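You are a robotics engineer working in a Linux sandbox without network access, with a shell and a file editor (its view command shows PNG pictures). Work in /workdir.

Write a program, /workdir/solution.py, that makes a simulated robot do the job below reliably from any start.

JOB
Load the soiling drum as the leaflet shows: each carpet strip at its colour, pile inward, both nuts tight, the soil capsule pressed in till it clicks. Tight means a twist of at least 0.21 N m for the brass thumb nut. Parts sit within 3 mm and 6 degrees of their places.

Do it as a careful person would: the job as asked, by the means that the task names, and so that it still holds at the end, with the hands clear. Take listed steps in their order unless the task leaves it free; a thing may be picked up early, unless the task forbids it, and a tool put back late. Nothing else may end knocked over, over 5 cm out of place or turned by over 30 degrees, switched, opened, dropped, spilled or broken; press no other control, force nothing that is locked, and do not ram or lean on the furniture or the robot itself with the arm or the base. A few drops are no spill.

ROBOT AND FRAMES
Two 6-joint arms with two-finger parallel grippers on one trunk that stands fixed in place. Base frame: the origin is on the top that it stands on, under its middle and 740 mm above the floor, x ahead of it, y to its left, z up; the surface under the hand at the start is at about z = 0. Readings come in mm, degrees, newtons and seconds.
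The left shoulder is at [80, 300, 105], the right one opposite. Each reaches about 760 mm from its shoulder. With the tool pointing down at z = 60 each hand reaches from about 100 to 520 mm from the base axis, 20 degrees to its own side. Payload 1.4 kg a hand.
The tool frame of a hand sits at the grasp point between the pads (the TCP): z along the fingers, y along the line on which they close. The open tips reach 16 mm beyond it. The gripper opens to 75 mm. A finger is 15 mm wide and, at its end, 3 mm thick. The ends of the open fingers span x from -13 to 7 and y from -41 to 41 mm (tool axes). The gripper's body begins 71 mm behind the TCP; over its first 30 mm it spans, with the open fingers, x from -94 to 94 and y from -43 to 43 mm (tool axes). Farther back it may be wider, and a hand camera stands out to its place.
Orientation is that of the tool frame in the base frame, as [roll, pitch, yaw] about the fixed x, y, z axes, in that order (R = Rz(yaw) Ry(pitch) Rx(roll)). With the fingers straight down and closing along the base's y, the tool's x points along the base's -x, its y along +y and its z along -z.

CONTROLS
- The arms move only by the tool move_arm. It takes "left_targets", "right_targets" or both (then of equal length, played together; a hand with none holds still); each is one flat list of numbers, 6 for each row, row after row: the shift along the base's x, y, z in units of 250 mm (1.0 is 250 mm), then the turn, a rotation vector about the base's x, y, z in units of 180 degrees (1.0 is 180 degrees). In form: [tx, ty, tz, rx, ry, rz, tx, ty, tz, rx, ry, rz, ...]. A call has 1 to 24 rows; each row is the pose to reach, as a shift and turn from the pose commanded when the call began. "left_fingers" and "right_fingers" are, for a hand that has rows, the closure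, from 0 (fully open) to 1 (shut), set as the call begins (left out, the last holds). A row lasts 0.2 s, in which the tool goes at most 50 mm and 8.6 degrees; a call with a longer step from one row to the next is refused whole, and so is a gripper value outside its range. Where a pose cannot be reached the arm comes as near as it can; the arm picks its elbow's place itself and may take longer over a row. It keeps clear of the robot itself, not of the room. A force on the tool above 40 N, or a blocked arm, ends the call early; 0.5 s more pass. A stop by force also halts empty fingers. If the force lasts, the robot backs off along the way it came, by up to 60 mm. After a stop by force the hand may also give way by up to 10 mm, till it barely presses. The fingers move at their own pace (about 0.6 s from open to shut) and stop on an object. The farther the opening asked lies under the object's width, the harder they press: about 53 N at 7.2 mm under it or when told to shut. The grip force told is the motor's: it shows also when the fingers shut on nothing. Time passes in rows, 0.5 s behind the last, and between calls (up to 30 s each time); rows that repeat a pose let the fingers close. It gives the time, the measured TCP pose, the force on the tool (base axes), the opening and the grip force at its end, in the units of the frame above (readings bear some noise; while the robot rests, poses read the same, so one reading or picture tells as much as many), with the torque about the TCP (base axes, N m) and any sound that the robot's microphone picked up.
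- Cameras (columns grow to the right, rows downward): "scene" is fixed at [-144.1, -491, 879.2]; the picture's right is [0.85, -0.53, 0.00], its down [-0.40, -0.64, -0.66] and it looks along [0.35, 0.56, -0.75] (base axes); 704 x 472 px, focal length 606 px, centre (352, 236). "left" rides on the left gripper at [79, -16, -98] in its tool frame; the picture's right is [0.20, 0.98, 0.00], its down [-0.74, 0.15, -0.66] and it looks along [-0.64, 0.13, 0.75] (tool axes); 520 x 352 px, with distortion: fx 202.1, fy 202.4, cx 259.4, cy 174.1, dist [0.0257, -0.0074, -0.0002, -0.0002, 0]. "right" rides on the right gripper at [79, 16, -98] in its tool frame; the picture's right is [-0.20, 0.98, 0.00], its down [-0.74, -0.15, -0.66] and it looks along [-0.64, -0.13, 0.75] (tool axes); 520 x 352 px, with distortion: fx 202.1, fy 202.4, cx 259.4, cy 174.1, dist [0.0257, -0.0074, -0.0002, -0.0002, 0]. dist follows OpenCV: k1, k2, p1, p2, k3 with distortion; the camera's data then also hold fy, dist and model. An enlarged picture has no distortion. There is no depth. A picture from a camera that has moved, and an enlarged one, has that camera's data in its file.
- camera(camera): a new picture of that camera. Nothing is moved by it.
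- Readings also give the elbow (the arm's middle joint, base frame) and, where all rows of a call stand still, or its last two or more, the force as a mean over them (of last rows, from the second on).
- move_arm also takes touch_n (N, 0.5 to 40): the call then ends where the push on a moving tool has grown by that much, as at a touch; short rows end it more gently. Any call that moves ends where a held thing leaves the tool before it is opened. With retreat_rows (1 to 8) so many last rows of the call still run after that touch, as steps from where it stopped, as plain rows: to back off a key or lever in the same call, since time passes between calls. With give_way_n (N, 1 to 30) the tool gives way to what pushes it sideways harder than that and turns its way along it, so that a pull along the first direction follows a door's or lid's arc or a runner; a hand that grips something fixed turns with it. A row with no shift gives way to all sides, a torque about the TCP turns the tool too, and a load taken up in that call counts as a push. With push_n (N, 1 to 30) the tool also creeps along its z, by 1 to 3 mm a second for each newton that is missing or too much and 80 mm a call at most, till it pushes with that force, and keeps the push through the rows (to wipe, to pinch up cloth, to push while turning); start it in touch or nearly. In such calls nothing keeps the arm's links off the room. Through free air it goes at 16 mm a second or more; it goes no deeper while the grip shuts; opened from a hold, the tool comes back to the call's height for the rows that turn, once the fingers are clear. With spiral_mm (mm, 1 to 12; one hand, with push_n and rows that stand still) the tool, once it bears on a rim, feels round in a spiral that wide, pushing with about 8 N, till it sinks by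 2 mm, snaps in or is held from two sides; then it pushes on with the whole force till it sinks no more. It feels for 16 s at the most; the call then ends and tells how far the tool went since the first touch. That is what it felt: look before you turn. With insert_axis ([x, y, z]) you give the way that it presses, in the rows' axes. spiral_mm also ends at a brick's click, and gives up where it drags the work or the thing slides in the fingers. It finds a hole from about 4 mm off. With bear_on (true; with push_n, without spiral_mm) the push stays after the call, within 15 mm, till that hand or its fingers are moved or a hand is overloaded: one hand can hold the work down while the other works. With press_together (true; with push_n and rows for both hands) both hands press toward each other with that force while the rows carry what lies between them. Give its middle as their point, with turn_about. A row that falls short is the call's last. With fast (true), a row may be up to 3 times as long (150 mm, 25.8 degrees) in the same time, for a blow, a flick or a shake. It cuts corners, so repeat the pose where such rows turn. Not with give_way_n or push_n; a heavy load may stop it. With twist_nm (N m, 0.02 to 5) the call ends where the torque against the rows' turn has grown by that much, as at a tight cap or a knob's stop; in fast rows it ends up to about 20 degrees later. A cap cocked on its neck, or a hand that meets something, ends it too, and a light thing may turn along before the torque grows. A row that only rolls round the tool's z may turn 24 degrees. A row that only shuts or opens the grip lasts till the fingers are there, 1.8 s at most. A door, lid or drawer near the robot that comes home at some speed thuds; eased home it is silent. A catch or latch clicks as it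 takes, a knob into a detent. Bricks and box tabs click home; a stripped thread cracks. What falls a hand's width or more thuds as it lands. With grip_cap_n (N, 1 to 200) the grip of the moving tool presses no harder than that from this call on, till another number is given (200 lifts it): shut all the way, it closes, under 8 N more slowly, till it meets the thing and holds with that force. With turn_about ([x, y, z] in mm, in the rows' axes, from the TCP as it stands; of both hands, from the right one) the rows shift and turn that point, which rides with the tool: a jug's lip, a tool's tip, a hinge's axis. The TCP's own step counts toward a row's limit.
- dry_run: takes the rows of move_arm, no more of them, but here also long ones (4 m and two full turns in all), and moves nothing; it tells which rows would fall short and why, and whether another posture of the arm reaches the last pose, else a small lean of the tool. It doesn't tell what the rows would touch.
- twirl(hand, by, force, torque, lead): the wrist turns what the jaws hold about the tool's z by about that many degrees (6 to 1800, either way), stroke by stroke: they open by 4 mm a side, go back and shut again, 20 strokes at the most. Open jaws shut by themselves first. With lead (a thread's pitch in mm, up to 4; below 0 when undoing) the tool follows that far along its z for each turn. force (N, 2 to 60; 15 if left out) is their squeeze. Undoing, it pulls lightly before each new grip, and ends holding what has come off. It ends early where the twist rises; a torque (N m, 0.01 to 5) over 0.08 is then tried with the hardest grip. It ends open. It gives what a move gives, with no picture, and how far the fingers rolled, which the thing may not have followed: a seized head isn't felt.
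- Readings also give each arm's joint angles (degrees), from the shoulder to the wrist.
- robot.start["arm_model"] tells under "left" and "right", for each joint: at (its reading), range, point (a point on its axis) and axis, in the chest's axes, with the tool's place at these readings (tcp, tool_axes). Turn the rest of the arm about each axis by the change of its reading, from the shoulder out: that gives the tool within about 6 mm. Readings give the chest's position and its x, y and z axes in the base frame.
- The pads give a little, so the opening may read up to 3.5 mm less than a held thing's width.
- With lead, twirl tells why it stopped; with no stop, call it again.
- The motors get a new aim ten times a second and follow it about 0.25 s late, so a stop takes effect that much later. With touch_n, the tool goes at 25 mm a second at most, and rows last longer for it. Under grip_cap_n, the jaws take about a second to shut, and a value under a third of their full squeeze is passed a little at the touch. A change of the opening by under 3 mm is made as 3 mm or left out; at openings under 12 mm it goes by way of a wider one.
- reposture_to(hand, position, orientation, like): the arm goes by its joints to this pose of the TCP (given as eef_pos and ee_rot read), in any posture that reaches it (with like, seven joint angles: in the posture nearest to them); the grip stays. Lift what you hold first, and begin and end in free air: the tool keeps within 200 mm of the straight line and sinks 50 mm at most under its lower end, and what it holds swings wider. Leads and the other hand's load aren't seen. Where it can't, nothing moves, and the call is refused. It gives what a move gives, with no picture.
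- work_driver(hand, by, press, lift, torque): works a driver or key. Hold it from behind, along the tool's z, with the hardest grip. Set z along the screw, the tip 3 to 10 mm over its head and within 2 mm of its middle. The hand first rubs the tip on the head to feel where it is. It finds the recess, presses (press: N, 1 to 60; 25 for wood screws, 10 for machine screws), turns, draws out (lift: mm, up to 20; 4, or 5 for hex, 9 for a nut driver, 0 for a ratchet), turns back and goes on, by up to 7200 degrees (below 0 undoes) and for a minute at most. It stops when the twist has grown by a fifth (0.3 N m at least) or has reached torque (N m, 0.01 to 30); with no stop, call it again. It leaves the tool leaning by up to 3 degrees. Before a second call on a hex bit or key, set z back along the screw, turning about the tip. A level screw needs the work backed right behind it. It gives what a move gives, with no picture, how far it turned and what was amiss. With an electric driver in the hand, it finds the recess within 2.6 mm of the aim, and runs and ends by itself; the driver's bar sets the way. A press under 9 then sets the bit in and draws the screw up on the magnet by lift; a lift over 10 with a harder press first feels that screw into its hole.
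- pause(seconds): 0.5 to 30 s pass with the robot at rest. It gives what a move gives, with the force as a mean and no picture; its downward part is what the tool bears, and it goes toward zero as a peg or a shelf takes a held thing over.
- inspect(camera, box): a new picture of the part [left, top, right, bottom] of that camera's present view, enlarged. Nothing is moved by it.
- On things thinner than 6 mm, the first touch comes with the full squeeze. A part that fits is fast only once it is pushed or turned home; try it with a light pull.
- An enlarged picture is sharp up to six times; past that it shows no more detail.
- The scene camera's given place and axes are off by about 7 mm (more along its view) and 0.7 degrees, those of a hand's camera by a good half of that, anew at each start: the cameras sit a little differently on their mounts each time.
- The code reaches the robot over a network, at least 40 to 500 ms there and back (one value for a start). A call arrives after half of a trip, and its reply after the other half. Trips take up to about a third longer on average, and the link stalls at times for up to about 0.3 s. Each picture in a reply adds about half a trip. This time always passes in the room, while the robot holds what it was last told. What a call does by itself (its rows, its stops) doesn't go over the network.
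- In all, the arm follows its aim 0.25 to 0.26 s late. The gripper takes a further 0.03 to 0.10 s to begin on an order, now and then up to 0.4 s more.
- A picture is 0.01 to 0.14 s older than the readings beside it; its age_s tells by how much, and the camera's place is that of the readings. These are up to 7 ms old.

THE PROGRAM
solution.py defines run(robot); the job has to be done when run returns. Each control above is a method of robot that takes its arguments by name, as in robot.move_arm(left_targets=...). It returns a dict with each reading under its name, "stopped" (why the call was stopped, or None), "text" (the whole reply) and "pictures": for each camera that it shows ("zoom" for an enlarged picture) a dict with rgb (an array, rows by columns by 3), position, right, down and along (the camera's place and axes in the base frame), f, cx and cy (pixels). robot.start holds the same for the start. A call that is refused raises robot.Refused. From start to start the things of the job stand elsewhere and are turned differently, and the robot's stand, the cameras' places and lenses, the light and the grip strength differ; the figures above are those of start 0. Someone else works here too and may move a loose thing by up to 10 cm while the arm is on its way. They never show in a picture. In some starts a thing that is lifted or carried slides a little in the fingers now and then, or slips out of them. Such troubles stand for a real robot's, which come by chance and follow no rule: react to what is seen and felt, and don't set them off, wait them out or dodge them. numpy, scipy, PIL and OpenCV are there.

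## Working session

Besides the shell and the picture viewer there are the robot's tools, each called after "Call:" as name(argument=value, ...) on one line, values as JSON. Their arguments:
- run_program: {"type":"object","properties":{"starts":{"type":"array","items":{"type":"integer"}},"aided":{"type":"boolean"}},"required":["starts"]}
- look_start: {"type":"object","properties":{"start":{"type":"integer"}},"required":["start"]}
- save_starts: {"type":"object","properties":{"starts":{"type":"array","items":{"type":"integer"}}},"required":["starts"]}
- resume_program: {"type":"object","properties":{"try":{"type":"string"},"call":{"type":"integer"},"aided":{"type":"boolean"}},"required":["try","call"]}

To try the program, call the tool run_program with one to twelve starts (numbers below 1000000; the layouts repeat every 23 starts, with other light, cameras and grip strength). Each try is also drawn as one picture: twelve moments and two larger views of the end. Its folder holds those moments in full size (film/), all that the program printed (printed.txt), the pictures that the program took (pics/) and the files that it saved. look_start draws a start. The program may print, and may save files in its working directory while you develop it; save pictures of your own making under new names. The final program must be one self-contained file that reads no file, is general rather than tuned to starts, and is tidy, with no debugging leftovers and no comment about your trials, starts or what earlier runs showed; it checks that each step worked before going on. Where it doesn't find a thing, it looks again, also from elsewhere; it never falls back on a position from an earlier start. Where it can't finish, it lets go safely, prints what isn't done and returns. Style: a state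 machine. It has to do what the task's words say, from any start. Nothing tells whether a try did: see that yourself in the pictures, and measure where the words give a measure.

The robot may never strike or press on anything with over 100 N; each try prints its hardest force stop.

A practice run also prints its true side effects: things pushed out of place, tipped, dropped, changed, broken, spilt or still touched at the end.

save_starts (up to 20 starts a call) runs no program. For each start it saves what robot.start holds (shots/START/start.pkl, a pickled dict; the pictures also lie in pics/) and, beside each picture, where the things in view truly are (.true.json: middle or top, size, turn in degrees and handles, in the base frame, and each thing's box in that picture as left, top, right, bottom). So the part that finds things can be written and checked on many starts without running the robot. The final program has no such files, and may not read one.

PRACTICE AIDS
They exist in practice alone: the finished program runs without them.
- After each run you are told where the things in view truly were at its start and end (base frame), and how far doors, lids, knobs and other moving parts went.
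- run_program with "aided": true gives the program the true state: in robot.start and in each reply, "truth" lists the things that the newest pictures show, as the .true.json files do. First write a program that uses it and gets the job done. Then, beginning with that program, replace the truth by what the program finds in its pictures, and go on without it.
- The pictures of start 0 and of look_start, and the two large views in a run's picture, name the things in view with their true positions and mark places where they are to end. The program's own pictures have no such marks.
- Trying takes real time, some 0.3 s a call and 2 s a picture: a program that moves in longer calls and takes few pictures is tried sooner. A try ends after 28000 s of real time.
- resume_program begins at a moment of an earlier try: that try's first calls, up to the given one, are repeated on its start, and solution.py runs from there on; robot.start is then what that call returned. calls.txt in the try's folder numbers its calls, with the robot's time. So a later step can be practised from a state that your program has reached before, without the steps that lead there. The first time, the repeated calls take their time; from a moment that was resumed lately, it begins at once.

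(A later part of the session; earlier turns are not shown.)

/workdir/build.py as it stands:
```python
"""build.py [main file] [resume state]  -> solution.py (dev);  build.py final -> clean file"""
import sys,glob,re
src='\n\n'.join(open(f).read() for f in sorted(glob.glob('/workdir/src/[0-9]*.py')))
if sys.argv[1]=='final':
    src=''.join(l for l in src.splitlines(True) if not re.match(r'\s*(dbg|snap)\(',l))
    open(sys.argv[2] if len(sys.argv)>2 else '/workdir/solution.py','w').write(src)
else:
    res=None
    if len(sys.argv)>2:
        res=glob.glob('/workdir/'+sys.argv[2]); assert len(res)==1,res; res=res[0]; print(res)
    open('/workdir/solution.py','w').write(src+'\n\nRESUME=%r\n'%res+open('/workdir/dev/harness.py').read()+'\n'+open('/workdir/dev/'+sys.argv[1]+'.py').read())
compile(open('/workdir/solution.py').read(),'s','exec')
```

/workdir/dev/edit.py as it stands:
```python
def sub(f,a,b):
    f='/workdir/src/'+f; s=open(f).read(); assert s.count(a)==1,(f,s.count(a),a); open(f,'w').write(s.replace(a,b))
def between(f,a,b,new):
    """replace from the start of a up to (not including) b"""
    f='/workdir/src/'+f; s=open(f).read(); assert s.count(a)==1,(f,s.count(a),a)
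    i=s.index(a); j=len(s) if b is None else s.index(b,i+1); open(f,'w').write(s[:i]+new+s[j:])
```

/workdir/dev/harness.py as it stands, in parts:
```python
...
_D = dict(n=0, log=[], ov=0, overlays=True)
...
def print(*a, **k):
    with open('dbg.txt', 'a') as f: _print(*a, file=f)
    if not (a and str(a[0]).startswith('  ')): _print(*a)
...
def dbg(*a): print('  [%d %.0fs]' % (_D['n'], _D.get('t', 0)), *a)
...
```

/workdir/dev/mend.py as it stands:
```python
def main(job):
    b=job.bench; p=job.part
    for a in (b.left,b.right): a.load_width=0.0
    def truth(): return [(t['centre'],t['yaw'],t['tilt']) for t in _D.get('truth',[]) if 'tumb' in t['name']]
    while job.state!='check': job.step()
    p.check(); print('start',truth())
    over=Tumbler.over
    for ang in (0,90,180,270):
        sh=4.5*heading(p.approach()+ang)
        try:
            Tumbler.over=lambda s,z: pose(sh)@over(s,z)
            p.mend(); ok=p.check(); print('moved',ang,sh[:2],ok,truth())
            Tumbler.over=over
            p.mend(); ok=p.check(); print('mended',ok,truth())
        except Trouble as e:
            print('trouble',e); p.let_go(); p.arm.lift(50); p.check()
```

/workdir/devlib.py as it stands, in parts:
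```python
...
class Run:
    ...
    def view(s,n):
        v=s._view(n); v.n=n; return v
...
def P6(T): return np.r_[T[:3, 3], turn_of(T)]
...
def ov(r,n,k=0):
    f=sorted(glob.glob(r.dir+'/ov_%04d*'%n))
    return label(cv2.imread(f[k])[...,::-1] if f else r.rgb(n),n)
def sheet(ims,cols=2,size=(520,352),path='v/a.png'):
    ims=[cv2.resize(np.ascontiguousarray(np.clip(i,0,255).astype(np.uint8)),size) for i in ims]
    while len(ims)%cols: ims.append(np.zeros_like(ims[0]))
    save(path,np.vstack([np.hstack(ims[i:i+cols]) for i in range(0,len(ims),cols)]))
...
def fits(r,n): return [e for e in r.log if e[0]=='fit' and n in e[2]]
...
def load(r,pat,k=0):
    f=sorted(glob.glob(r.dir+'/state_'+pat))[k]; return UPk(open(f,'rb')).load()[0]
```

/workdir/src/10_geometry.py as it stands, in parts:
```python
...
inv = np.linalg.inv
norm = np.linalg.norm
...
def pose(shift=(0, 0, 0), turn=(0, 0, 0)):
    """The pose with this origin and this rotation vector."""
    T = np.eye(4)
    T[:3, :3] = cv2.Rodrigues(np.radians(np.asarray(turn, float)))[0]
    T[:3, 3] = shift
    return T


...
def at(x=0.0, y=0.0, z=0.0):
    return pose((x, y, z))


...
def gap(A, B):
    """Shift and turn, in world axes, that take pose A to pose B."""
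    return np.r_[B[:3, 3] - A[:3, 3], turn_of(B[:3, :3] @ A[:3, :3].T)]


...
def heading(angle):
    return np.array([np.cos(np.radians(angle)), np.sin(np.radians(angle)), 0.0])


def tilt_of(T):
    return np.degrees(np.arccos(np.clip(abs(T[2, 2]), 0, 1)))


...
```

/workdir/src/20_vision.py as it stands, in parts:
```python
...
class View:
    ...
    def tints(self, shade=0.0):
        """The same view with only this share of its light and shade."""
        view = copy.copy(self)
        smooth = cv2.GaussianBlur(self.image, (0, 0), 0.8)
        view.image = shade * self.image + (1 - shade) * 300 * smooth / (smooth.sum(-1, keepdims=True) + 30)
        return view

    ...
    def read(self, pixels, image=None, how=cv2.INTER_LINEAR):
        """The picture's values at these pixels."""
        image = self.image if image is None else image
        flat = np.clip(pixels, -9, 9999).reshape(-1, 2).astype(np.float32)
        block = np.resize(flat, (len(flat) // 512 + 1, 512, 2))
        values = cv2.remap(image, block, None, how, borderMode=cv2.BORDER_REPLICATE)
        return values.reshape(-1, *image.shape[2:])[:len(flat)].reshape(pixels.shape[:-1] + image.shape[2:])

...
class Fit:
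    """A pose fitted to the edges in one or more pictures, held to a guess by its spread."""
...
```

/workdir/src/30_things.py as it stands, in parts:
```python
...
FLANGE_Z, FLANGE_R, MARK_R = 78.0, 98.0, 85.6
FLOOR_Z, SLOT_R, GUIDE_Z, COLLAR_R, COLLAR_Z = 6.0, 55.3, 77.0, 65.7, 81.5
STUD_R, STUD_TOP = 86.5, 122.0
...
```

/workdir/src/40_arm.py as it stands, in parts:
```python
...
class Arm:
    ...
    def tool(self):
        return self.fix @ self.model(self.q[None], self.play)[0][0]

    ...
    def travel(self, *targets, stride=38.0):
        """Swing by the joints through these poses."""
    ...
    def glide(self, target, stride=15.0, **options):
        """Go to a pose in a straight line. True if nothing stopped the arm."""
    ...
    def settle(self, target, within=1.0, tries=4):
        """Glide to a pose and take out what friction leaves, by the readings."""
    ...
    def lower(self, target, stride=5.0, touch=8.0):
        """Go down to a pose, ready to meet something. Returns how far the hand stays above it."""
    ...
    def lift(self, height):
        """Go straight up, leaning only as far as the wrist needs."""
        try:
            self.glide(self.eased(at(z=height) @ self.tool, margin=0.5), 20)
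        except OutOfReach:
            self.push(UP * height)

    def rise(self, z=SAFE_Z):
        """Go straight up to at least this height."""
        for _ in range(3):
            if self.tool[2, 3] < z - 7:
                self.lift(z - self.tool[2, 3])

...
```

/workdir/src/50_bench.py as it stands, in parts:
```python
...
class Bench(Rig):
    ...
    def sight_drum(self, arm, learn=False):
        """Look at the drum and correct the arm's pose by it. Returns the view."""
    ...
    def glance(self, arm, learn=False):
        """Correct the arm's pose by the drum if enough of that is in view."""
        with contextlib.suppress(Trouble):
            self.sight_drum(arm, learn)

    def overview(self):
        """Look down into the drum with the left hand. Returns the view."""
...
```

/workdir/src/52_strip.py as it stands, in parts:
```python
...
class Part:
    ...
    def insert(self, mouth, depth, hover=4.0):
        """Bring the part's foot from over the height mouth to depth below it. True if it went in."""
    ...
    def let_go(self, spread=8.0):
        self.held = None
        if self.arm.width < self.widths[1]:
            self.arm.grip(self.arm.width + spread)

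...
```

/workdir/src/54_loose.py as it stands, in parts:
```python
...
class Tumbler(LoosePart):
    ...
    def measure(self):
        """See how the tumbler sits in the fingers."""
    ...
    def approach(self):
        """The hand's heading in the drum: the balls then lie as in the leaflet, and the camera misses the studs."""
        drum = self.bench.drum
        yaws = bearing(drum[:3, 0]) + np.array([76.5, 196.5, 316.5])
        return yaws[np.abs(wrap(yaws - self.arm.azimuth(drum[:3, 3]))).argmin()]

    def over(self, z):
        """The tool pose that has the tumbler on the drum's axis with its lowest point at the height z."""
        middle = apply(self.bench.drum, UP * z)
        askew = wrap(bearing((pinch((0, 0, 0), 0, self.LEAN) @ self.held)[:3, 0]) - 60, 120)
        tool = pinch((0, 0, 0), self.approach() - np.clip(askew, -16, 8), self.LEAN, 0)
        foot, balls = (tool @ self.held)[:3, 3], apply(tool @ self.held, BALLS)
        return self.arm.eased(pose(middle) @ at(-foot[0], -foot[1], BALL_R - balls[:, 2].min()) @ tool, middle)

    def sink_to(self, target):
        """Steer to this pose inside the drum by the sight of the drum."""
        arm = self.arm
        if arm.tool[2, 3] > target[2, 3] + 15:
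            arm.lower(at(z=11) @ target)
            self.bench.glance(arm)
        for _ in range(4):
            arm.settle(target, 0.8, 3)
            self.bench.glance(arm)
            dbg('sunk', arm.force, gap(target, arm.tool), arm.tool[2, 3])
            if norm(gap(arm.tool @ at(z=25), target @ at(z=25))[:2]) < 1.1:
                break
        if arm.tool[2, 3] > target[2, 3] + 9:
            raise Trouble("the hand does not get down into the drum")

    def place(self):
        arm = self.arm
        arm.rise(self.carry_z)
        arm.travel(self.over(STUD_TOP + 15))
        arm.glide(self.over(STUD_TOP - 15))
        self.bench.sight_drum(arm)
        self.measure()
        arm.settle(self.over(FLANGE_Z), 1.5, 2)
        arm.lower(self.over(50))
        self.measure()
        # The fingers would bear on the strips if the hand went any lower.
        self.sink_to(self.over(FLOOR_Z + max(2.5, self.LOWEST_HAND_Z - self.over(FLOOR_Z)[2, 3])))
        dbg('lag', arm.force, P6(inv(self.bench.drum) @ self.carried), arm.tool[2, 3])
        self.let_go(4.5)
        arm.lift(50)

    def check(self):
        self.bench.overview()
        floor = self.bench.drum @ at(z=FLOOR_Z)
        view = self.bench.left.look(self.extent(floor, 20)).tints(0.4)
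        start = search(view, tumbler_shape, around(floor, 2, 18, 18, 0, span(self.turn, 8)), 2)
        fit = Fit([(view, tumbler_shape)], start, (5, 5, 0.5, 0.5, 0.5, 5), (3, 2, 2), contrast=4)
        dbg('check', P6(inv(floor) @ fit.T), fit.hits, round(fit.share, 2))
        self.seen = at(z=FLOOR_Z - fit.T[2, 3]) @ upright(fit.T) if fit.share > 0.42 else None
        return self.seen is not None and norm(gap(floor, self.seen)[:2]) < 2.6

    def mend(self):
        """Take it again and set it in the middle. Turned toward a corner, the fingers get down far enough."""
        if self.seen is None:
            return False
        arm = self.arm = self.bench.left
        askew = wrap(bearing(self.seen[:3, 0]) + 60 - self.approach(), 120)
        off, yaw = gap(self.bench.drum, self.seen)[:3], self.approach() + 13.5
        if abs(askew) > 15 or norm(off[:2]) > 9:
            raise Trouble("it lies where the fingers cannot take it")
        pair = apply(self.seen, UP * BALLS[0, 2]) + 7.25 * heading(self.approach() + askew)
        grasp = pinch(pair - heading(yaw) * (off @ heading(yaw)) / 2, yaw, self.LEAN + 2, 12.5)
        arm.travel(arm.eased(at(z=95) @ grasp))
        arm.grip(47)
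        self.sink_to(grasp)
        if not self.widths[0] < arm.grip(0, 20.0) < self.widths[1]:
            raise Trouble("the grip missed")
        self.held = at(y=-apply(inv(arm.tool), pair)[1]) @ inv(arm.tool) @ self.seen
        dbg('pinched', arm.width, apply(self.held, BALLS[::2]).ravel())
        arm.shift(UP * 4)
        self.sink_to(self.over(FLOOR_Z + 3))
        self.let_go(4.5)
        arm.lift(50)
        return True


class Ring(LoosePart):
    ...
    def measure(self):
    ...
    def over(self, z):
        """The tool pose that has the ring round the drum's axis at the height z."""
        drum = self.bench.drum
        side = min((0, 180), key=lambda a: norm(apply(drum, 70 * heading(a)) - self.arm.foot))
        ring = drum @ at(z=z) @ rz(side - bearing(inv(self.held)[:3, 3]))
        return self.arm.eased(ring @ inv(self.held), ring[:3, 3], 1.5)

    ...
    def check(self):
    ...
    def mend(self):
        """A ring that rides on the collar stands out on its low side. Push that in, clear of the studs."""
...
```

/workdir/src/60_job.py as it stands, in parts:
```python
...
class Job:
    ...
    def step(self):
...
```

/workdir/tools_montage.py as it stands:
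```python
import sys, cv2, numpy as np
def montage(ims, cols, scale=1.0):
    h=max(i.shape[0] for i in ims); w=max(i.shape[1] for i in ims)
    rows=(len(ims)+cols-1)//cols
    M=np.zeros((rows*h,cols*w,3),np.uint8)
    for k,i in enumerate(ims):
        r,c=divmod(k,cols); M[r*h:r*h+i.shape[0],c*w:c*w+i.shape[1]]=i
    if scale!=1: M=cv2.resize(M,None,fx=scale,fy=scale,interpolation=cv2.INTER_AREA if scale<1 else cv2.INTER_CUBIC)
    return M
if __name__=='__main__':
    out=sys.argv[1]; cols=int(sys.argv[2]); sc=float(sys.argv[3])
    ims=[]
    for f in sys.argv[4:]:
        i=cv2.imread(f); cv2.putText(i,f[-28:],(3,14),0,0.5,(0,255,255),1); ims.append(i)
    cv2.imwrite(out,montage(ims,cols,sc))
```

```bash
cd /workdir; grep -v "every row\|would fall\|stops so far\| drum left" runs/044_start147/dbg.txt | cut -c1-150 | head -70
```

```text
  [215 0s] == place tumbler
  [220 322s] held [-0.14  0.43  0.41  0.54 -0.67  0.72] 0.78 42.2
  [223 326s] held [-0.28  0.04  0.38  0.11  1.72  0.23] 0.5 42.2
  [227 330s] sunk [ 0.1 -0.6 -0.8] [-0.18  0.27 -0.1   0.14  0.18 -0.  ] 50.895148006130235
  [227 330s] lag [ 0.1 -0.6 -0.8] [ -0.3    0.37  10.26   1.34   0.23 136.5 ] 50.895148006130235
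  [233 336s] check [ 0.86  0.51 -1.52 -0.11  0.18 15.72] 55 1.0
start [([295.0, 110.0, 25.0], 31.0, 0)]
  [241 347s] sunk [-0.6  0.5 -0.2] [-0.69  0.35 -1.63  0.46  0.49 -0.49] 45.249242198388984
  [242 349s] pinched 41.7 [ -2.72  12.19  12.71  19.2    5.23   2.63   2.74 -12.19  10.16]
  [247 353s] sunk [-1.7  2.7 -0.6] [-3.8   3.66 -0.82  0.7   1.03  0.05] 48.50625610699874
  [251 356s] sunk [-4.3  5.1  1.4] [-3.42  3.79 -0.75  0.96  0.72  0.06] 48.576241097775146
  [255 359s] sunk [-4.8  6.7  3.1] [-3.01  3.57 -1.09  0.62  0.64 -0.22] 48.22843116656789
  [259 362s] sunk [-5.5  8.6  6.1] [-2.97  3.68 -0.94  0.82  0.65  0.04] 48.37986555146447
  [265 369s] check [-0.09  0.77 -1.56 -0.16  0.18 17.09] 55 1.0
moved 0 [ 3.29 -3.07] True [([294.0, 110.0, 25.0], 32.0, 0)]
  [273 380s] sunk [ 0.4  0.2 -0.8] [ 0.42  0.31 -1.27 -0.    0.15  0.03] 45.609788014304854
  [274 382s] pinched 41.9 [ -1.59  12.24  13.37  20.19   4.85   3.27   3.51 -12.24  11.04]
  [278 385s] sunk [-2.2  0.8 -3. ] [-0.86  0.1  -0.18  0.31  0.28  0.12] 50.25609580949217
  [284 391s] check [-0.66 -0.37 -1.54  0.    0.15 16.71] 56 1.0
mended True [([294.0, 109.0, 25.0], 31.0, 0)]
  [292 402s] sunk [0.  1.  1.2] [ 0.81  0.26  1.26 -0.12 -0.24  0.12] 48.14358506928447
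  [293 404s] pinched 41.9 [ -1.18  12.21  14.32  20.57   5.05   4.02   4.1  -12.21  11.84]
  [298 408s] sunk [-0.1 -0.1 -0.5] [-2.    0.99 -1.73  0.39  0.57  0.07] 49.760559996720055
  [302 411s] sunk [-0.9 -0.2 -1.7] [-1.28  0.34 -0.87  0.12  0.22 -0.17] 50.61647645989768
  [306 414s] sunk [-4.3  1.5 -3. ] [-0.45 -0.42  0.51 -0.06  0.12  0.09] 52.003826424601606
  [312 421s] check [ 4.01  1.58 -1.57 -0.1   0.15 15.53] 55 1.0
moved 90 [3.07 3.29] False [([298.0, 111.0, 25.0], 30.0, 0)]
  [320 432s] sunk [-1.   0.3  0.9] [-0.83 -0.19 -0.42 -0.15 -0.01  0.11] 46.461566550665026
  [321 434s] pinched 41.6 [ -4.06  12.15  13.42  17.9    5.48   3.22   1.68 -12.15  10.75]
  [326 438s] sunk [-1.3  0.9 -2.1] [-0.05 -0.15 -0.13  0.14  0.15  0.09] 49.35019537330609
  [332 444s] check [ 0.68 -0.37 -1.52 -0.04  0.15 17.05] 56 1.0
mended True [([295.0, 109.0, 25.0], 32.0, 0)]
  [339 454s] sunk [-0.2  1.4 -0.4] [ 0.83  0.1   0.33  0.04 -0.2  -0.02] 47.213764273664104
  [340 456s] pinched 41.9 [ -1.96  12.24  13.86  19.76   4.87   3.62   3.13 -12.24  11.46]
  [345 460s] sunk [-1.2  0.3 -2.4] [-0.79 -0.09 -1.13  0.27  0.59 -0.23] 49.61760547745163
  [351 467s] check [-4.15  2.88 -1.68 -0.02  0.12 16.41] 56 1.0
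moved 180 [-3.29  3.07] False [([290.0, 112.0, 25.0], 31.0, 0)]
  [358 476s] sunk [-0.6  0.3  1.5] [-0.26 -0.15 -0.81 -0.12 -0.14 -0.28] 46.065353086649964
  [359 478s] pinched 41.9 [ -1.17  12.22  11.45  20.65   5.     1.31   4.05 -12.22   8.98]
  [364 482s] sunk [-1.8  1.7 -1.5] [-1.64  1.44 -0.82  0.32  0.37  0.25] 47.96254908969258
  [368 486s] sunk [-1.   1.4 -1.7] [-1.31  1.55 -0.74  0.45  0.32 -0.03] 48.0477988150183
  [372 489s] sunk [-1.7  2.  -2.7] [-1.03  1.34 -0.76  0.3   0.16 -0.04] 48.02495586989429
  [376 492s] sunk [-0.3  0.7 -0.5] [-0.88  1.24 -0.8   0.14  0.2  -0.13] 47.982410364845094
  [382 498s] check [-0.83  1.08 -1.64 -0.02  0.12 16.26] 56 1.0
mended True [([294.0, 110.0, 25.0], 31.0, 0)]
  [390 509s] sunk [ 0.  -0.4 -0.6] [ 1.25  1.46 -1.48  0.09 -0.04  0.52] 45.40334124634978
  [394 512s] sunk [ 0.2 -0.3 -0.2] [-0.77 -0.21  0.02 -0.16  0.03 -0.27] 46.90269179945818
  [395 514s] pinched 41.7 [ -1.67  12.21  14.87  20.11   5.11   4.58   3.66 -12.21  12.34]
  [400 518s] sunk [ 0.2  1.5 -1.1] [-1.37  1.36  0.07  0.34  0.24 -0.09] 51.83995549482033
  [404 522s] sunk [-0.4  3.2  0. ] [-0.92  1.31 -0.33  0.43  0.22 -0.07] 51.44321211756315
  [408 525s] sunk [-0.4  2.3  0.1] [-0.78  1.22 -0.44  0.25  0.13  0.01] 51.33703844978814
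  [412 528s] sunk [-1.8  3.3 -0.2] [-0.73  1.26 -0.46  0.26  0.15  0.09] 51.313854767772796
  [418 534s] check [-2.09 -1.09 -1.57 -0.04  0.17 18.93] 56 1.0
moved 270 [-3.07 -3.29] True [([293.0, 108.0, 25.0], 34.0, 0)]
  [426 545s] sunk [-0.7  1.7  1.5] [-0.49  1.67 -1.07  0.2   0.02  0.16] 45.809078867138915
  [430 548s] sunk [0.4 1.7 0.8] [-0.42  1.61 -1.13  0.55  0.28 -0.27] 45.747504375731985
  [434 552s] sunk [-0.6  1.1 -1.4] [-0.32  1.44 -1.13  0.08 -0.01  0.04] 45.74895741486902
  [438 555s] sunk [ 0.   3.7 -0.4] [-0.32  1.53 -0.58  0.5  -0.01  0.13] 46.30137181913659
  [439 557s] pinched 42.1 [ -1.79  12.31  12.97  19.76   4.25   2.89   2.63 -12.31  10.81]
  [444 561s] sunk [-0.7  0.6 -1.5] [-0.22 -3.65  1.48 -0.92  0.13 -0.51] 51.41415949840605
  [448 564s] sunk [-1.3  0.1 -2.3] [-0.63 -0.05 -0.26  0.03  0.11 -0.12] 49.67627605060609
  [454 570s] check [ 0.19 -1.11 -1.55 -0.12  0.16 16.83] 55 1.0
mended True [([295.0, 108.0, 25.0], 32.0, 0)]
real 452 s cpu 9 s calls 454 robot 570 s
```

```bash
cd /workdir; rm -f v/a.png; cat > v/t2.py <<'E'
from devlib import *
ims=[]
for name,ns in (('042',(220,224)),('044',(220,223))):
    r=Run(name)
    for n in ns:
        f=fits(r,n)[-1]; v=r.view(n)
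        ims.append(ov(r,n))
        for tag,w,c,R in (('raw',v,8,(3,2,1,.7)),('raw4',v,4,(3,2,1,.7)),('t.4',v.tints(.4),4,(3,2,1,.7)),('t0',v.tints(0.0),4,(3,2,1,.7))):
            fit=Fit([(w,tumbler_shape)],f[3],(2,2,2,6,6,4),R,contrast=c)
            print(name,n,tag,P6(inv(f[3])@fit.T),fit.hits,round(fit.share,2),'tilt %.1f'%tilt_of(fit.T))
    print([(e[1],[(t['centre'],t['yaw'],t['tilt']) for t in e[4]['truth'] if 'tumb' in t['name']]) for e in r.log if e[0]=='call' and e[1] in ns])
sheet(ims,2,(780,528))
E
python3 -c "exec(open('v/t2.py').read())"
```

```text
042 220 raw [-2.21  0.47 -0.    0.66  3.29  0.75] 47 0.81 tilt 3.0
042 220 raw4 [-2.19  0.47  0.01  0.68  3.28  0.78] 48 0.83 tilt 3.0
042 220 t.4 [-3.28  0.16 -0.68  0.41  3.69  0.7 ] 51 0.88 tilt 3.4
042 220 t0 [-3.34 -0.05 -0.8   0.    3.44  0.97] 48 0.83 tilt 3.1
042 224 raw [-0.38  0.08  0.3  -0.02  1.92  0.12] 31 0.55 tilt 5.8
042 224 raw4 [-2.27 -0.11 -0.47 -0.03  2.89 -0.49] 33 0.59 tilt 6.8
042 224 t.4 [-2.25 -0.12 -1.5   0.15  0.68 -0.73] 41 0.71 tilt 4.6
042 224 t0 [-2.27 -0.41 -1.55 -0.45  0.63 -0.5 ] 41 0.71 tilt 4.5
[(220, [([295.0, 110.0, 125.0], 32.0, 4)]), (224, [([295.0, 109.0, 73.0], 31.0, 5)])]
044 220 raw [-0.14  0.44  0.42  0.55 -0.66  0.71] 46 0.78 tilt 0.6
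044 220 raw4 [-0.12  0.43  0.43  0.55 -0.67  0.76] 48 0.81 tilt 0.6
044 220 t.4 [-1.09  0.09 -0.21  0.23 -0.46  0.79] 47 0.8 tilt 0.4
044 220 t0 [-1.37 -0.01 -0.43  0.07 -0.52  0.89] 47 0.8 tilt 0.5
044 223 raw [-0.25  0.05  0.39  0.11  1.72  0.24] 29 0.5 tilt 1.5
044 223 raw4 [-2.16 -0.25 -0.29 -0.17  2.49 -0.52] 35 0.6 tilt 2.1
044 223 t.4 [-2.14 -0.26 -1.15  0.1   0.68 -0.15] 38 0.66 tilt 0.7
044 223 t0 [-1.89 -0.01 -0.96  0.64  0.54  0.58] 35 0.59 tilt 1.2
[(220, [([295.0, 110.0, 125.0], 33.0, 1)]), (223, [([295.0, 109.0, 72.0], 31.0, 1)])]
```

View /workdir/v/a.png

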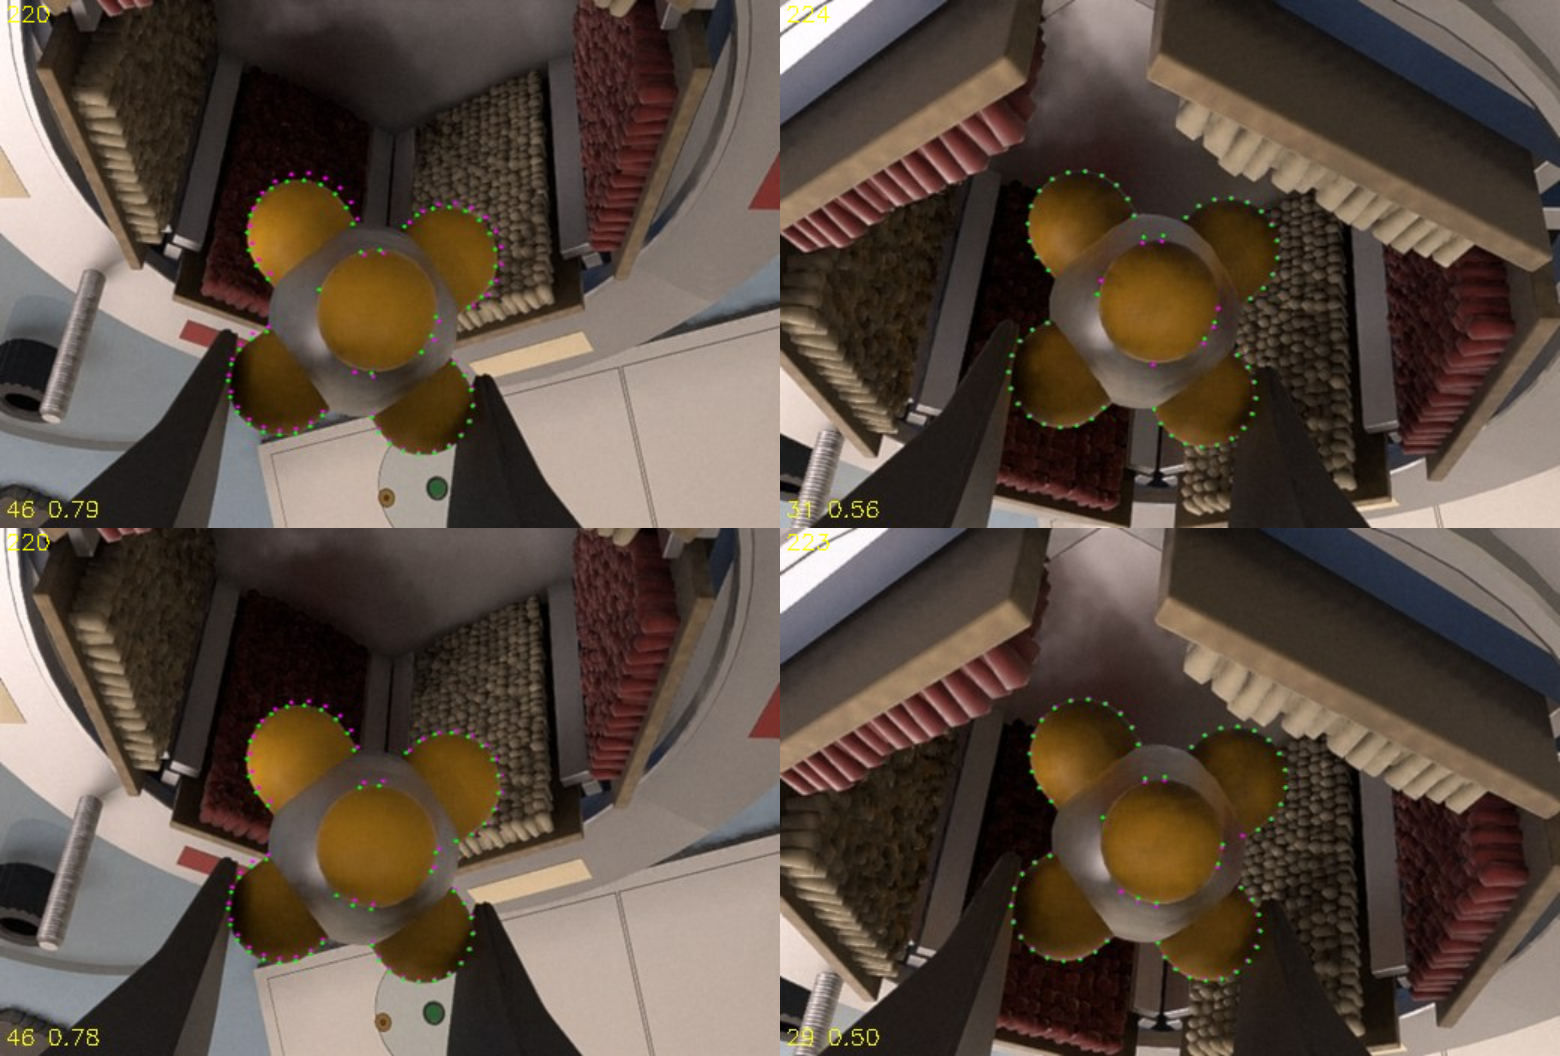

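```bash
cd /workdir; python3 - <<'E'
import sys; sys.path.insert(0,'dev')
from edit import *
between('54_loose.py','''    def place(self):
        arm = self.arm
        arm.rise(self.carry_z)
        arm.travel(self.over(STUD_TOP + 15))''','''    def check(self):
        self.bench.overview()''','''    def set_down(self):
        """Let go just over the floor. The fingers would bear on the strips if the hand went any lower."""
        self.sink_to(self.over(FLOOR_Z + max(2.5, self.LOWEST_HAND_Z - self.over(FLOOR_Z)[2, 3])))
        dbg('lag', self.arm.force, P6(inv(self.bench.drum) @ self.carried), self.arm.tool[2, 3])
        self.let_go(4.5)
        self.arm.lift(50)

    def place(self):
        arm = self.arm
        arm.rise(self.carry_z)
        arm.travel(self.over(STUD_TOP + 15))
        arm.glide(self.over(STUD_TOP - 15))
        self.bench.sight_drum(arm)
        self.measure()
        arm.settle(self.over(FLANGE_Z), 1.5, 2)
        self.set_down()

''')
sub('54_loose.py','''        self.sink_to(self.over(FLOOR_Z + 3))
        self.let_go(4.5)
        arm.lift(50)
''','''        self.set_down()
''')
sub('54_loose.py','norm(gap(floor, self.seen)[:2]) < 2.6','norm(gap(floor, self.seen)[:2]) < 2.2')
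E
sed -i 's/for ang in (0,90,180,270)/for ang in (0,35,-40)/; s/sh=4.5\*/sh=5.5*/' dev/mend.py
python3 build.py mend 'runs/037_start147/state_0215_place*'
```

```text
/workdir/runs/037_start147/state_0215_place.pkl
```

Call:
resume_program(try="037_start147", call=215, aided=true)

```text
start 147: the program ran to its end; ended at 517 s after 191 calls; force stops 0; side effects: none; picture: runs/045_start147/film.png
truly, at the start (base frame, mm): cream carpet strip middle [312.0, 285.0, 48.0], turned -90.0 degrees; red carpet strip middle [312.0, 375.0, 48.0], turned -90.0 degrees; cream carpet strip middle [358.0, 285.0, 48.0], turned -90.0 degrees; red carpet strip middle [358.0, 375.0, 48.0], turned -90.0 degrees; cream carpet strip middle [404.0, 285.0, 48.0], turned -90.0 degrees; red carpet strip middle [404.0, 375.0, 48.0], turned -90.0 degrees; studded tumbler middle [84.0, -112.0, 19.0], turned -71.0 degrees; orange seal ring middle [386.0, 530.0, 8.0], turned -91.0 degrees; clear drum lid middle [369.0, -138.0, 17.0], turned -93.0 degrees; brass thumb nut middle [140.0, 25.0, 10.0], turned -106.0 degrees; brass thumb nut middle [121.0, -41.0, 10.0], turned -110.0 degrees; soil capsule middle [240.0, 440.0, 34.0], turned -90.0 degrees; notebook middle [575.0, -370.0, 7.0], turned -86.0 degrees; soiling drum middle [295.0, 110.0, 61.0], turned -90.0 degrees; leaflet middle [588.0, 110.0, 133.0], turned -90.0 degrees
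truly, at the end (base frame, mm): cream carpet strip middle [270.0, 65.0, 49.0], turned 150.0 degrees; red carpet strip middle [244.0, 109.0, 49.0], turned 90.0 degrees; cream carpet strip middle [270.0, 154.0, 49.0], turned 30.0 degrees; red carpet strip middle [321.0, 65.0, 49.0], turned -150.0 degrees; cream carpet strip middle [346.0, 109.0, 49.0], turned -90.0 degrees; red carpet strip middle [321.0, 153.0, 49.0], turned -30.0 degrees; studded tumbler middle [296.0, 107.0, 25.0], turned 31.0 degrees; orange seal ring middle [386.0, 530.0, 8.0], turned -91.0 degrees; clear drum lid middle [369.0, -138.0, 17.0], turned -93.0 degrees; brass thumb nut middle [140.0, 25.0, 10.0], turned -106.0 degrees; brass thumb nut middle [121.0, -41.0, 10.0], turned -110.0 degrees; soiling drum middle [295.0, 109.0, 61.0], turned -90.0 degrees; leaflet middle [588.0, 110.0, 133.0], turned -90.0 degrees; notebook middle [575.0, -370.0, 7.0], turned -86.0 degrees
start [([295.0, 109.0, 25.0], 31.0, 0)]
moved 0 [ 4.02 -3.75] True [([294.0, 110.0, 25.0], 31.0, 0)]
mended True [([295.0, 108.0, 25.0], 32.0, 0)]
moved 35 [ 5.45 -0.77] False [([299.0, 109.0, 25.0], 30.0, 0)]
mended True [([295.0, 110.0, 25.0], 32.0, 0)]
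moved -40 [ 0.67 -5.46] True [([293.0, 108.0, 25.0], 32.0, 0)]
mended False [([296.0, 107.0, 25.0], 31.0, 0)]
real 398 s cpu 8 s calls 406 robot 517 s
```

```bash
cd /workdir; grep -v "every row\|would fall\|stops so far\| drum left" runs/045_start147/dbg.txt | cut -c1-130 | head -60
```

```text
  [215 0s] == place tumbler
  [220 322s] held [-0.15  0.49  0.46  0.58 -0.62  0.59] 0.75 42.2
  [227 330s] sunk [-0.5  0.3 -2.5] [-0.75 -0.62 -1.79 -0.33  0.27 -0.31] 49.20533640062056
  [229 332s] sunk [ 0.  -0.4 -2.3] [-0.19  0.13 -0.81 -0.09  0.12 -0.05] 50.18739248482468
  [229 332s] lag [ 0.  -0.4 -2.3] [ -0.27   0.07   9.6    1.12   0.55 136.45] 50.18739248482468
  [235 338s] check [ 0.65  0.15 -1.56 -0.06  0.12 15.96] 56 1.0
start [([295.0, 109.0, 25.0], 31.0, 0)]
  [242 348s] sunk [0.8 0.2 0.3] [-0.12  0.28 -0.01 -0.05  0.02  0.06] 46.87098821700722
  [243 350s] pinched 41.7 [ -3.22  12.17  13.95  18.7    5.38   3.74   2.44 -12.17  11.38]
  [248 354s] sunk [-0.9  0.  -0.5] [-4.98  4.32 -2.5   1.08  1.29  0.2 ] 48.49771302633686
  [252 357s] sunk [-1.7  3.8 -1. ] [-4.27  4.32 -2.58  1.05  1.03 -0.22] 48.41677863994922
  [256 360s] sunk [-5.2  6.6 -0.7] [-3.9   4.13 -2.73  0.86  0.67 -0.04] 48.26576956794065
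  [260 364s] sunk [-6.8  8.8 -1.1] [-3.71  4.51 -2.34  1.22  0.96 -0.07] 48.656855113287364
  [260 364s] lag [-6.8  8.8 -1.1] [-0.35  1.63  7.97  2.69  2.29 16.42] 48.656855113287364
  [266 370s] check [-0.12  1.29 -1.6  -0.09  0.19 16.37] 57 1.0
moved 0 [ 4.02 -3.75] True [([294.0, 110.0, 25.0], 31.0, 0)]
  [272 379s] sunk [-0.7  0.2 -0.8] [-0.03  0.26 -0.31 -0.06 -0.1  -0.04] 46.56885396539657
  [273 381s] pinched 41.9 [ -2.38  12.21  13.55  19.44   5.09   3.35   2.95 -12.21  11.06]
  [278 385s] sunk [-1.1  0.6 -2.3] [-0.97  0.44 -0.93  0.19  0.34  0.2 ] 50.06955970593337
  [281 387s] sunk [ 0.1 -0.3 -2.1] [ 0.02 -0.24 -0.27 -0.19 -0.    0.06] 50.73240832944748
  [281 387s] lag [ 0.1 -0.3 -2.1] [ 0.01 -0.38 10.01  1.08  1.63 16.54] 50.73240832944748
  [287 394s] check [ 0.2  -0.56 -1.53 -0.02  0.14 16.71] 56 1.0
mended True [([295.0, 108.0, 25.0], 32.0, 0)]
  [295 405s] sunk [0.4 1.8 1.2] [ 1.39  0.51 -0.5   0.05 -0.27  0.  ] 46.38364031068022
  [299 408s] sunk [1.  0.8 0.3] [ 0.41  1.14 -0.79  0.3   0.18  0.46] 46.087783591392366
  [303 411s] sunk [1.7 0.7 1.2] [ 0.72  0.81 -0.32  0.31 -0.38  0.04] 46.554558797841885
  [306 413s] sunk [ 1.5  0.5 -0.6] [ 0.42  0.68 -0.46  0.07 -0.18  0.06] 46.41788732764214
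  [307 415s] pinched 41.7 [ -4.03  12.23  13.78  17.81   4.93   3.75   1.24 -12.23  11.59]
  [312 419s] sunk [-1.8  1.3 -2.1] [-4.47 -1.91 -0.25 -0.09  0.87 -0.6 ] 50.751373734604584
  [316 422s] sunk [-1.6  0.6 -2.4] [-0.78 -0.15  0.32 -0.02  0.13 -0.1 ] 51.31519976255462
  [316 422s] lag [-1.6  0.6 -2.4] [ 4.57 -0.97 10.89  1.57  1.24 16.38] 51.31519976255462
  [322 429s] check [ 4.89 -0.1  -1.47 -0.08  0.2  15.26] 55 1.0
moved 35 [ 5.45 -0.77] False [([299.0, 109.0, 25.0], 30.0, 0)]
  [328 438s] sunk [-0.2  0.   1. ] [ 0.72  0.18  0.51  0.2  -0.    0.34] 47.39100984102682
  [329 440s] pinched 41.6 [ -4.57  12.14  14.75  17.39   5.58   4.49   1.24 -12.14  11.96]
  [334 444s] sunk [-0.9 -0.5 -2. ] [ 0.38  0.96  0.14 -0.08  0.1   0.32] 51.13514829333374
  [334 444s] lag [-0.9 -0.5 -2. ] [ 0.3   0.9  10.2   0.99  1.83 16.8 ] 51.13514829333374
  [340 450s] check [ 0.35  1.08 -1.59 -0.06  0.14 16.59] 56 1.0
mended True [([295.0, 110.0, 25.0], 32.0, 0)]
  [348 461s] sunk [-0.7  1.2  0.3] [ 0.53 -0.8  -0.9  -0.01 -0.07  0.25] 45.982044296799714
  [349 463s] pinched 41.9 [ -2.17  12.2   12.57  19.67   5.17   2.35   3.22 -12.2   10.  ]
  [354 467s] sunk [-0.3  3.2  0.7] [-1.45  5.79 -0.61  1.25  0.3   0.26] 50.38849832526142
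  [358 470s] sunk [-2.5  6.3  1.6] [-1.72  5.5  -0.6   1.25  0.33  0.34] 50.404733248061184
  [362 473s] sunk [-3.8 11.1  3.4] [-2.21  4.96 -0.82  1.    0.71  0.2 ] 50.18459485901351
  [366 476s] sunk [-5.3 14.   6.4] [-2.43  4.35 -1.11  0.71  0.39  0.21] 49.89434185818061
  [366 476s] lag [-5.3 14.   6.4] [-2.05 -0.6  10.09  1.96  1.97 16.7 ] 49.89434185818061
  [372 483s] check [-1.71 -0.82 -1.56 -0.03  0.14 16.93] 56 1.0
moved -40 [ 0.67 -5.46] True [([293.0, 108.0, 25.0], 32.0, 0)]
  [380 494s] sunk [0.8 0.8 2.3] [ 0.88  1.25  0.17  0.03 -0.18  0.41] 47.05308189066432
  [384 497s] sunk [0.6 2.3 0.4] [ 1.1   1.08  0.34  0.18 -0.37  0.14] 47.214404789332605
  [387 499s] sunk [1.3 1.7 1.8] [0.73 1.19 0.05 0.41 0.16 0.1 ] 46.92644150041859
  [391 502s] sunk [2.9 4.2 2.4] [ 1.1   0.85  0.24  0.17 -0.38  0.12] 47.1211954524138
  [392 504s] pinched 41.9 [ -1.51  12.23  13.72  20.2    4.95   3.39   3.6  -12.23  11.17]
  [397 508s] sunk [ 0.3 -0.4 -1.3] [-4.67 -2.14 -1.74 -0.12  1.28 -0.5 ] 49.25649035352241
  [400 510s] sunk [ 0.1 -0.2 -1.3] [ 0.48 -0.6   0.21 -0.29 -0.05 -0.16] 51.21341038668702
  [400 510s] lag [ 0.1 -0.2 -1.3] [ 0.51 -0.81 10.09  0.97  2.   16.31] 51.21341038668702
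  [406 517s] check [ 1.53 -1.67 -1.47 -0.09  0.13 16.14] 55 1.0
mended False [([296.0, 107.0, 25.0], 31.0, 0)]
real 398 s cpu 8 s calls 406 robot 517 s
```

```bash
cd /workdir; python3 - <<'E'
import sys; sys.path.insert(0,'dev')
from edit import *
sub('54_loose.py','''        for _ in range(4):
            arm.settle(target, 0.8, 3)
            self.bench.glance(arm)
            dbg('sunk', arm.force, gap(target, arm.tool), arm.tool[2, 3])
            if norm(gap(arm.tool @ at(z=25), target @ at(z=25))[:2]) < 1.1:
                break
''','''        miss = np.zeros(2)
        for _ in range(4):
            arm.settle(target, 0.8, 3)
            self.bench.glance(arm)
            dbg('sunk', arm.force, gap(target, arm.tool), arm.tool[2, 3])
            last, miss = miss, gap(arm.tool @ at(z=25), target @ at(z=25))[:2]
            held_up = norm(miss - last) < 0.6
            if norm(miss) < 1.1 or held_up:
                break
''')
E
cat > dev/mend.py <<'E'
def main(job):
    b=job.bench; p=job.part
    for a in (b.left,b.right): a.load_width=0.0
    def truth(): return [(t['centre'],t['yaw'],t['tilt']) for t in _D.get('truth',[]) if 'tumb' in t['name']]
    while job.state!='check': job.step()
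    p.check(); print('start',truth())
    over=Tumbler.over
    for ang in (-20,-70,10):
        sh=5*heading(p.approach()+ang)
        try:
            Tumbler.over=lambda s,z: pose(sh)@over(s,z); Tumbler.LOWEST_HAND_Z=61
            p.mend(); ok=p.check(); print('moved',ang,sh[:2],ok,truth())
            Tumbler.over=over; Tumbler.LOWEST_HAND_Z=51
            p.mend(); ok=p.check(); print('mended',ok,truth())
        except Trouble as e:
            print('trouble',e); p.let_go(); p.arm.lift(50); p.check()
E
python3 build.py mend 'runs/037_start147/state_0215_place*'
```

```text
/workdir/runs/037_start147/state_0215_place.pkl
```

Call:
resume_program(try="037_start147", call=215, aided=true)

```text
start 147: the program ran to its end; ended at 476 s after 143 calls; force stops 0; side effects: none; picture: runs/046_start147/film.png
truly, at the start (base frame, mm): cream carpet strip middle [312.0, 285.0, 48.0], turned -90.0 degrees; red carpet strip middle [312.0, 375.0, 48.0], turned -90.0 degrees; cream carpet strip middle [358.0, 285.0, 48.0], turned -90.0 degrees; red carpet strip middle [358.0, 375.0, 48.0], turned -90.0 degrees; cream carpet strip middle [404.0, 285.0, 48.0], turned -90.0 degrees; red carpet strip middle [404.0, 375.0, 48.0], turned -90.0 degrees; studded tumbler middle [84.0, -112.0, 19.0], turned -71.0 degrees; orange seal ring middle [386.0, 530.0, 8.0], turned -91.0 degrees; clear drum lid middle [369.0, -138.0, 17.0], turned -93.0 degrees; brass thumb nut middle [140.0, 25.0, 10.0], turned -106.0 degrees; brass thumb nut middle [121.0, -41.0, 10.0], turned -110.0 degrees; soil capsule middle [240.0, 440.0, 34.0], turned -90.0 degrees; notebook middle [575.0, -370.0, 7.0], turned -86.0 degrees; soiling drum middle [295.0, 110.0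, 61.0], turned -90.0 degrees; leaflet middle [588.0, 110.0, 133.0], turned -90.0 degrees
truly, at the end (base frame, mm): cream carpet strip middle [270.0, 65.0, 49.0], turned 150.0 degrees; red carpet strip middle [244.0, 109.0, 49.0], turned 90.0 degrees; cream carpet strip middle [270.0, 154.0, 49.0], turned 30.0 degrees; red carpet strip middle [321.0, 65.0, 49.0], turned -150.0 degrees; cream carpet strip middle [346.0, 109.0, 49.0], turned -90.0 degrees; red carpet strip middle [321.0, 153.0, 49.0], turned -30.0 degrees; studded tumbler middle [275.0, 108.0, 25.0], turned -21.0 degrees; orange seal ring middle [386.0, 530.0, 8.0], turned -91.0 degrees; clear drum lid middle [369.0, -138.0, 17.0], turned -93.0 degrees; brass thumb nut middle [140.0, 25.0, 10.0], turned -106.0 degrees; brass thumb nut middle [121.0, -41.0, 10.0], turned -110.0 degrees; soil capsule middle [240.0, 440.0, 34.0], turned -90.0 degrees; soiling drum middle [295.0, 109.0, 61.0], turned -90.0 degrees; leaflet middle [588.0, 110.0, 133.0], turned -90.0 degrees; notebook middle [575.0, -370.0, 7.0], turned -86.0 degrees
start [([295.0, 108.0, 25.0], 30.0, 0)]
moved -20 [ 2.27 -4.46] False [([297.0, 105.0, 25.0], 31.0, 0)]
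mended True [([295.0, 108.0, 25.0], 18.0, 0)]
moved -70 [-1.96 -4.6 ] False [([293.0, 104.0, 25.0], 17.0, 0)]
trouble the grip missed
trouble it lies where the fingers cannot take it
real 390 s cpu 21 s calls 358 robot 476 s
```

```bash
cd /workdir; grep -v "every row\|would fall\|stops so far\| drum left" runs/046_start147/dbg.txt | cut -c1-130 | sed -n 5,60p; python3 - <<'E'
import pickle
L=pickle.load(open('runs/046_start147/log.pkl','rb'))
last=None
for e in L:
    if e[0]=='call' and 255<=e[1] and 'truth' in e[4]:
        t=[(t['centre'],t['yaw'],t['tilt']) for t in e[4]['truth'] if 'tumb' in t['name']]
        if t!=last: print(e[1],e[2],t,e[4].get('left_width'))
        last=t
E
```

```text
  [233 337s] check [ 0.94 -1.22 -1.55 -0.06  0.16 15.02] 56 1.0
start [([295.0, 108.0, 25.0], 30.0, 0)]
  [240 347s] sunk [-0.3  1.1  0.7] [ 0.98  1.12  0.56 -0.1  -0.43  0.19] 47.44009424286743
  [244 350s] sunk [0.1 1.7 2. ] [ 0.63  1.49 -0.39  0.32  0.04  0.04] 46.48493037720896
  [248 353s] sunk [1.4 2.8 3.1] [ 0.6   1.48 -0.38  0.39 -0.08  0.2 ] 46.49897303925651
  [249 355s] pinched 41.6 [ -4.38  12.12  13.15  17.59   5.69   2.82   1.5  -12.12  10.21]
  [254 360s] sunk [ 1.2 -1.5 -1. ] [-2.32 -1.01 -0.43 -0.41  0.59  0.01] 60.574745117255524
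  [258 363s] sunk [-0.3 -0.8 -1.9] [ 0.45 -0.4   0.67 -0.09 -0.12 -0.13] 61.67396146199579
  [258 363s] lag [-0.3 -0.8 -1.9] [ 2.77 -4.94 22.19  0.8   1.8  16.35] 61.67396146199579
  [264 369s] check [ 3.24 -4.78 -1.47 -0.11  0.16 16.39] 55 1.0
moved -20 [ 2.27 -4.46] False [([297.0, 105.0, 25.0], 31.0, 0)]
  [273 380s] sunk [-4.3  4.8  7.9] [ 1.1  -1.11  3.38 -0.53 -0.21 -0.12] 50.259821653479335
  [278 385s] sunk [-3.9  7.1 13.4] [ 1.16 -0.98  2.84 -0.47 -0.25  0.08] 49.7196172524251
  [279 389s] pinched 41.7 [ -2.82  12.21  15.93  18.93   5.1    5.59   2.54 -12.21  13.51]
  [284 393s] sunk [-2.2 -0.5  3.3] [ 1.37 -2.56 -0.33 -0.25 -0.07 -0.15] 51.5624677002992
  [288 396s] sunk [ 1.7 -1.4  2.7] [ 1.54 -2.44 -0.35 -0.5  -0.21  0.19] 51.540186006488625
  [288 396s] lag [ 1.7 -1.4  2.7] [ 1.66 -2.83  8.82  1.26  1.69 16.66] 51.540186006488625
   [289] left hand out of reach, approached as far as the arm can: row 1 (row 1: the arm can't take that pose from this posture; s
  [294 402s] check [ 1.07 -1.64 -1.58 -0.04  0.25  2.58] 57 1.0
mended True [([295.0, 108.0, 25.0], 18.0, 0)]
  [303 413s] sunk [-0.8  3.6  3.7] [ 2.41 -0.95  1.74 -0.44 -0.72  0.17] 48.61849586486813
  [308 418s] sunk [0.6 2.1 6.2] [ 1.99 -1.12  0.89 -0.36 -0.45  0.12] 47.76931158726576
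  [309 422s] pinched 39.6 [ -8.59  11.16  12.99  14.27   9.97   2.65   1.88 -11.16   8.2 ]
  [314 426s] sunk [ 0.7 -1.1 -1.3] [-1.15 -0.48 -0.37  0.    0.39  0.04] 60.629298825739326
  [316 428s] sunk [ 0.2 -1.  -1.7] [ 0.13 -0.32 -0.13  0.09  0.03 -0.04] 60.86913202372525
  [316 428s] lag [ 0.2 -1.  -1.7] [-1.88 -4.85 23.03  0.64  1.26  5.18] 60.86913202372525
  [322 434s] check [-1.55 -4.83 -1.53 -0.06  0.26  2.21] 56 1.0
moved -70 [-1.96 -4.6 ] False [([293.0, 104.0, 25.0], 17.0, 0)]
  [331 445s] sunk [ 1.3  8.9 12.7] [ 6.67 -0.37  6.86 -0.44 -1.94  0.47] 53.73535750828195
  [336 450s] sunk [ 0.2 11.7 19. ] [ 5.   -1.4   2.99 -0.45 -0.94  0.27] 49.86884528556522
  [341 455s] sunk [ 2.4 12.3 21.1] [ 3.91 -1.62  1.89 -0.61 -0.84  0.32] 48.77088928042078
  [346 460s] sunk [ 4.  12.3 23.8] [ 3.64 -1.92  1.49 -0.43 -0.65  0.11] 48.37283410882263
trouble the grip missed
  [353 471s] check [-18.57  -1.39  -1.64   0.13   0.33 -35.37] 55 0.98
trouble it lies where the fingers cannot take it
  [358 476s] check [-18.5   -1.38  -1.32   0.17   0.37 -35.45] 56 1.0
real 390 s cpu 21 s calls 358 robot 476 s
255 move_arm [([297.0, 104.0, 42.0], 31.0, 1)] 41.6
256 move_arm [([297.0, 104.0, 41.0], 31.0, 1)] 41.6
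257 move_arm [([298.0, 104.0, 41.0], 31.0, 1)] 41.6
259 move_arm [([297.0, 105.0, 25.0], 31.0, 0)] 46.5
274 move_arm [([298.0, 105.0, 25.0], 31.0, 0)] 46.3
281 move_arm [([297.0, 106.0, 26.0], 31.0, 3)] 41.7
283 move_arm [([297.0, 106.0, 26.0], 31.0, 4)] 41.7
289 move_arm [([298.0, 106.0, 25.0], 29.0, 0)] 45.8
290 move_arm [([295.0, 108.0, 25.0], 18.0, 0)] 45.8
309 move_arm [([296.0, 109.0, 25.0], 17.0, 0)] 39.6
311 move_arm [([282.0, 112.0, 33.0], 17.0, 4)] 39.3
312 move_arm [([288.0, 106.0, 39.0], 17.0, 3)] 39.3
313 move_arm [([292.0, 104.0, 42.0], 17.0, 2)] 39.3
315 move_arm [([293.0, 104.0, 42.0], 17.0, 1)] 39.3
317 move_arm [([293.0, 104.0, 25.0], 17.0, 0)] 44.3
347 move_arm [([280.0, 101.0, 25.0], -16.0, 0)] 17.2
348 move_arm [([279.0, 103.0, 25.0], -17.0, 0)] 24.4
349 move_arm [([275.0, 108.0, 25.0], -21.0, 0)] 25.1
```

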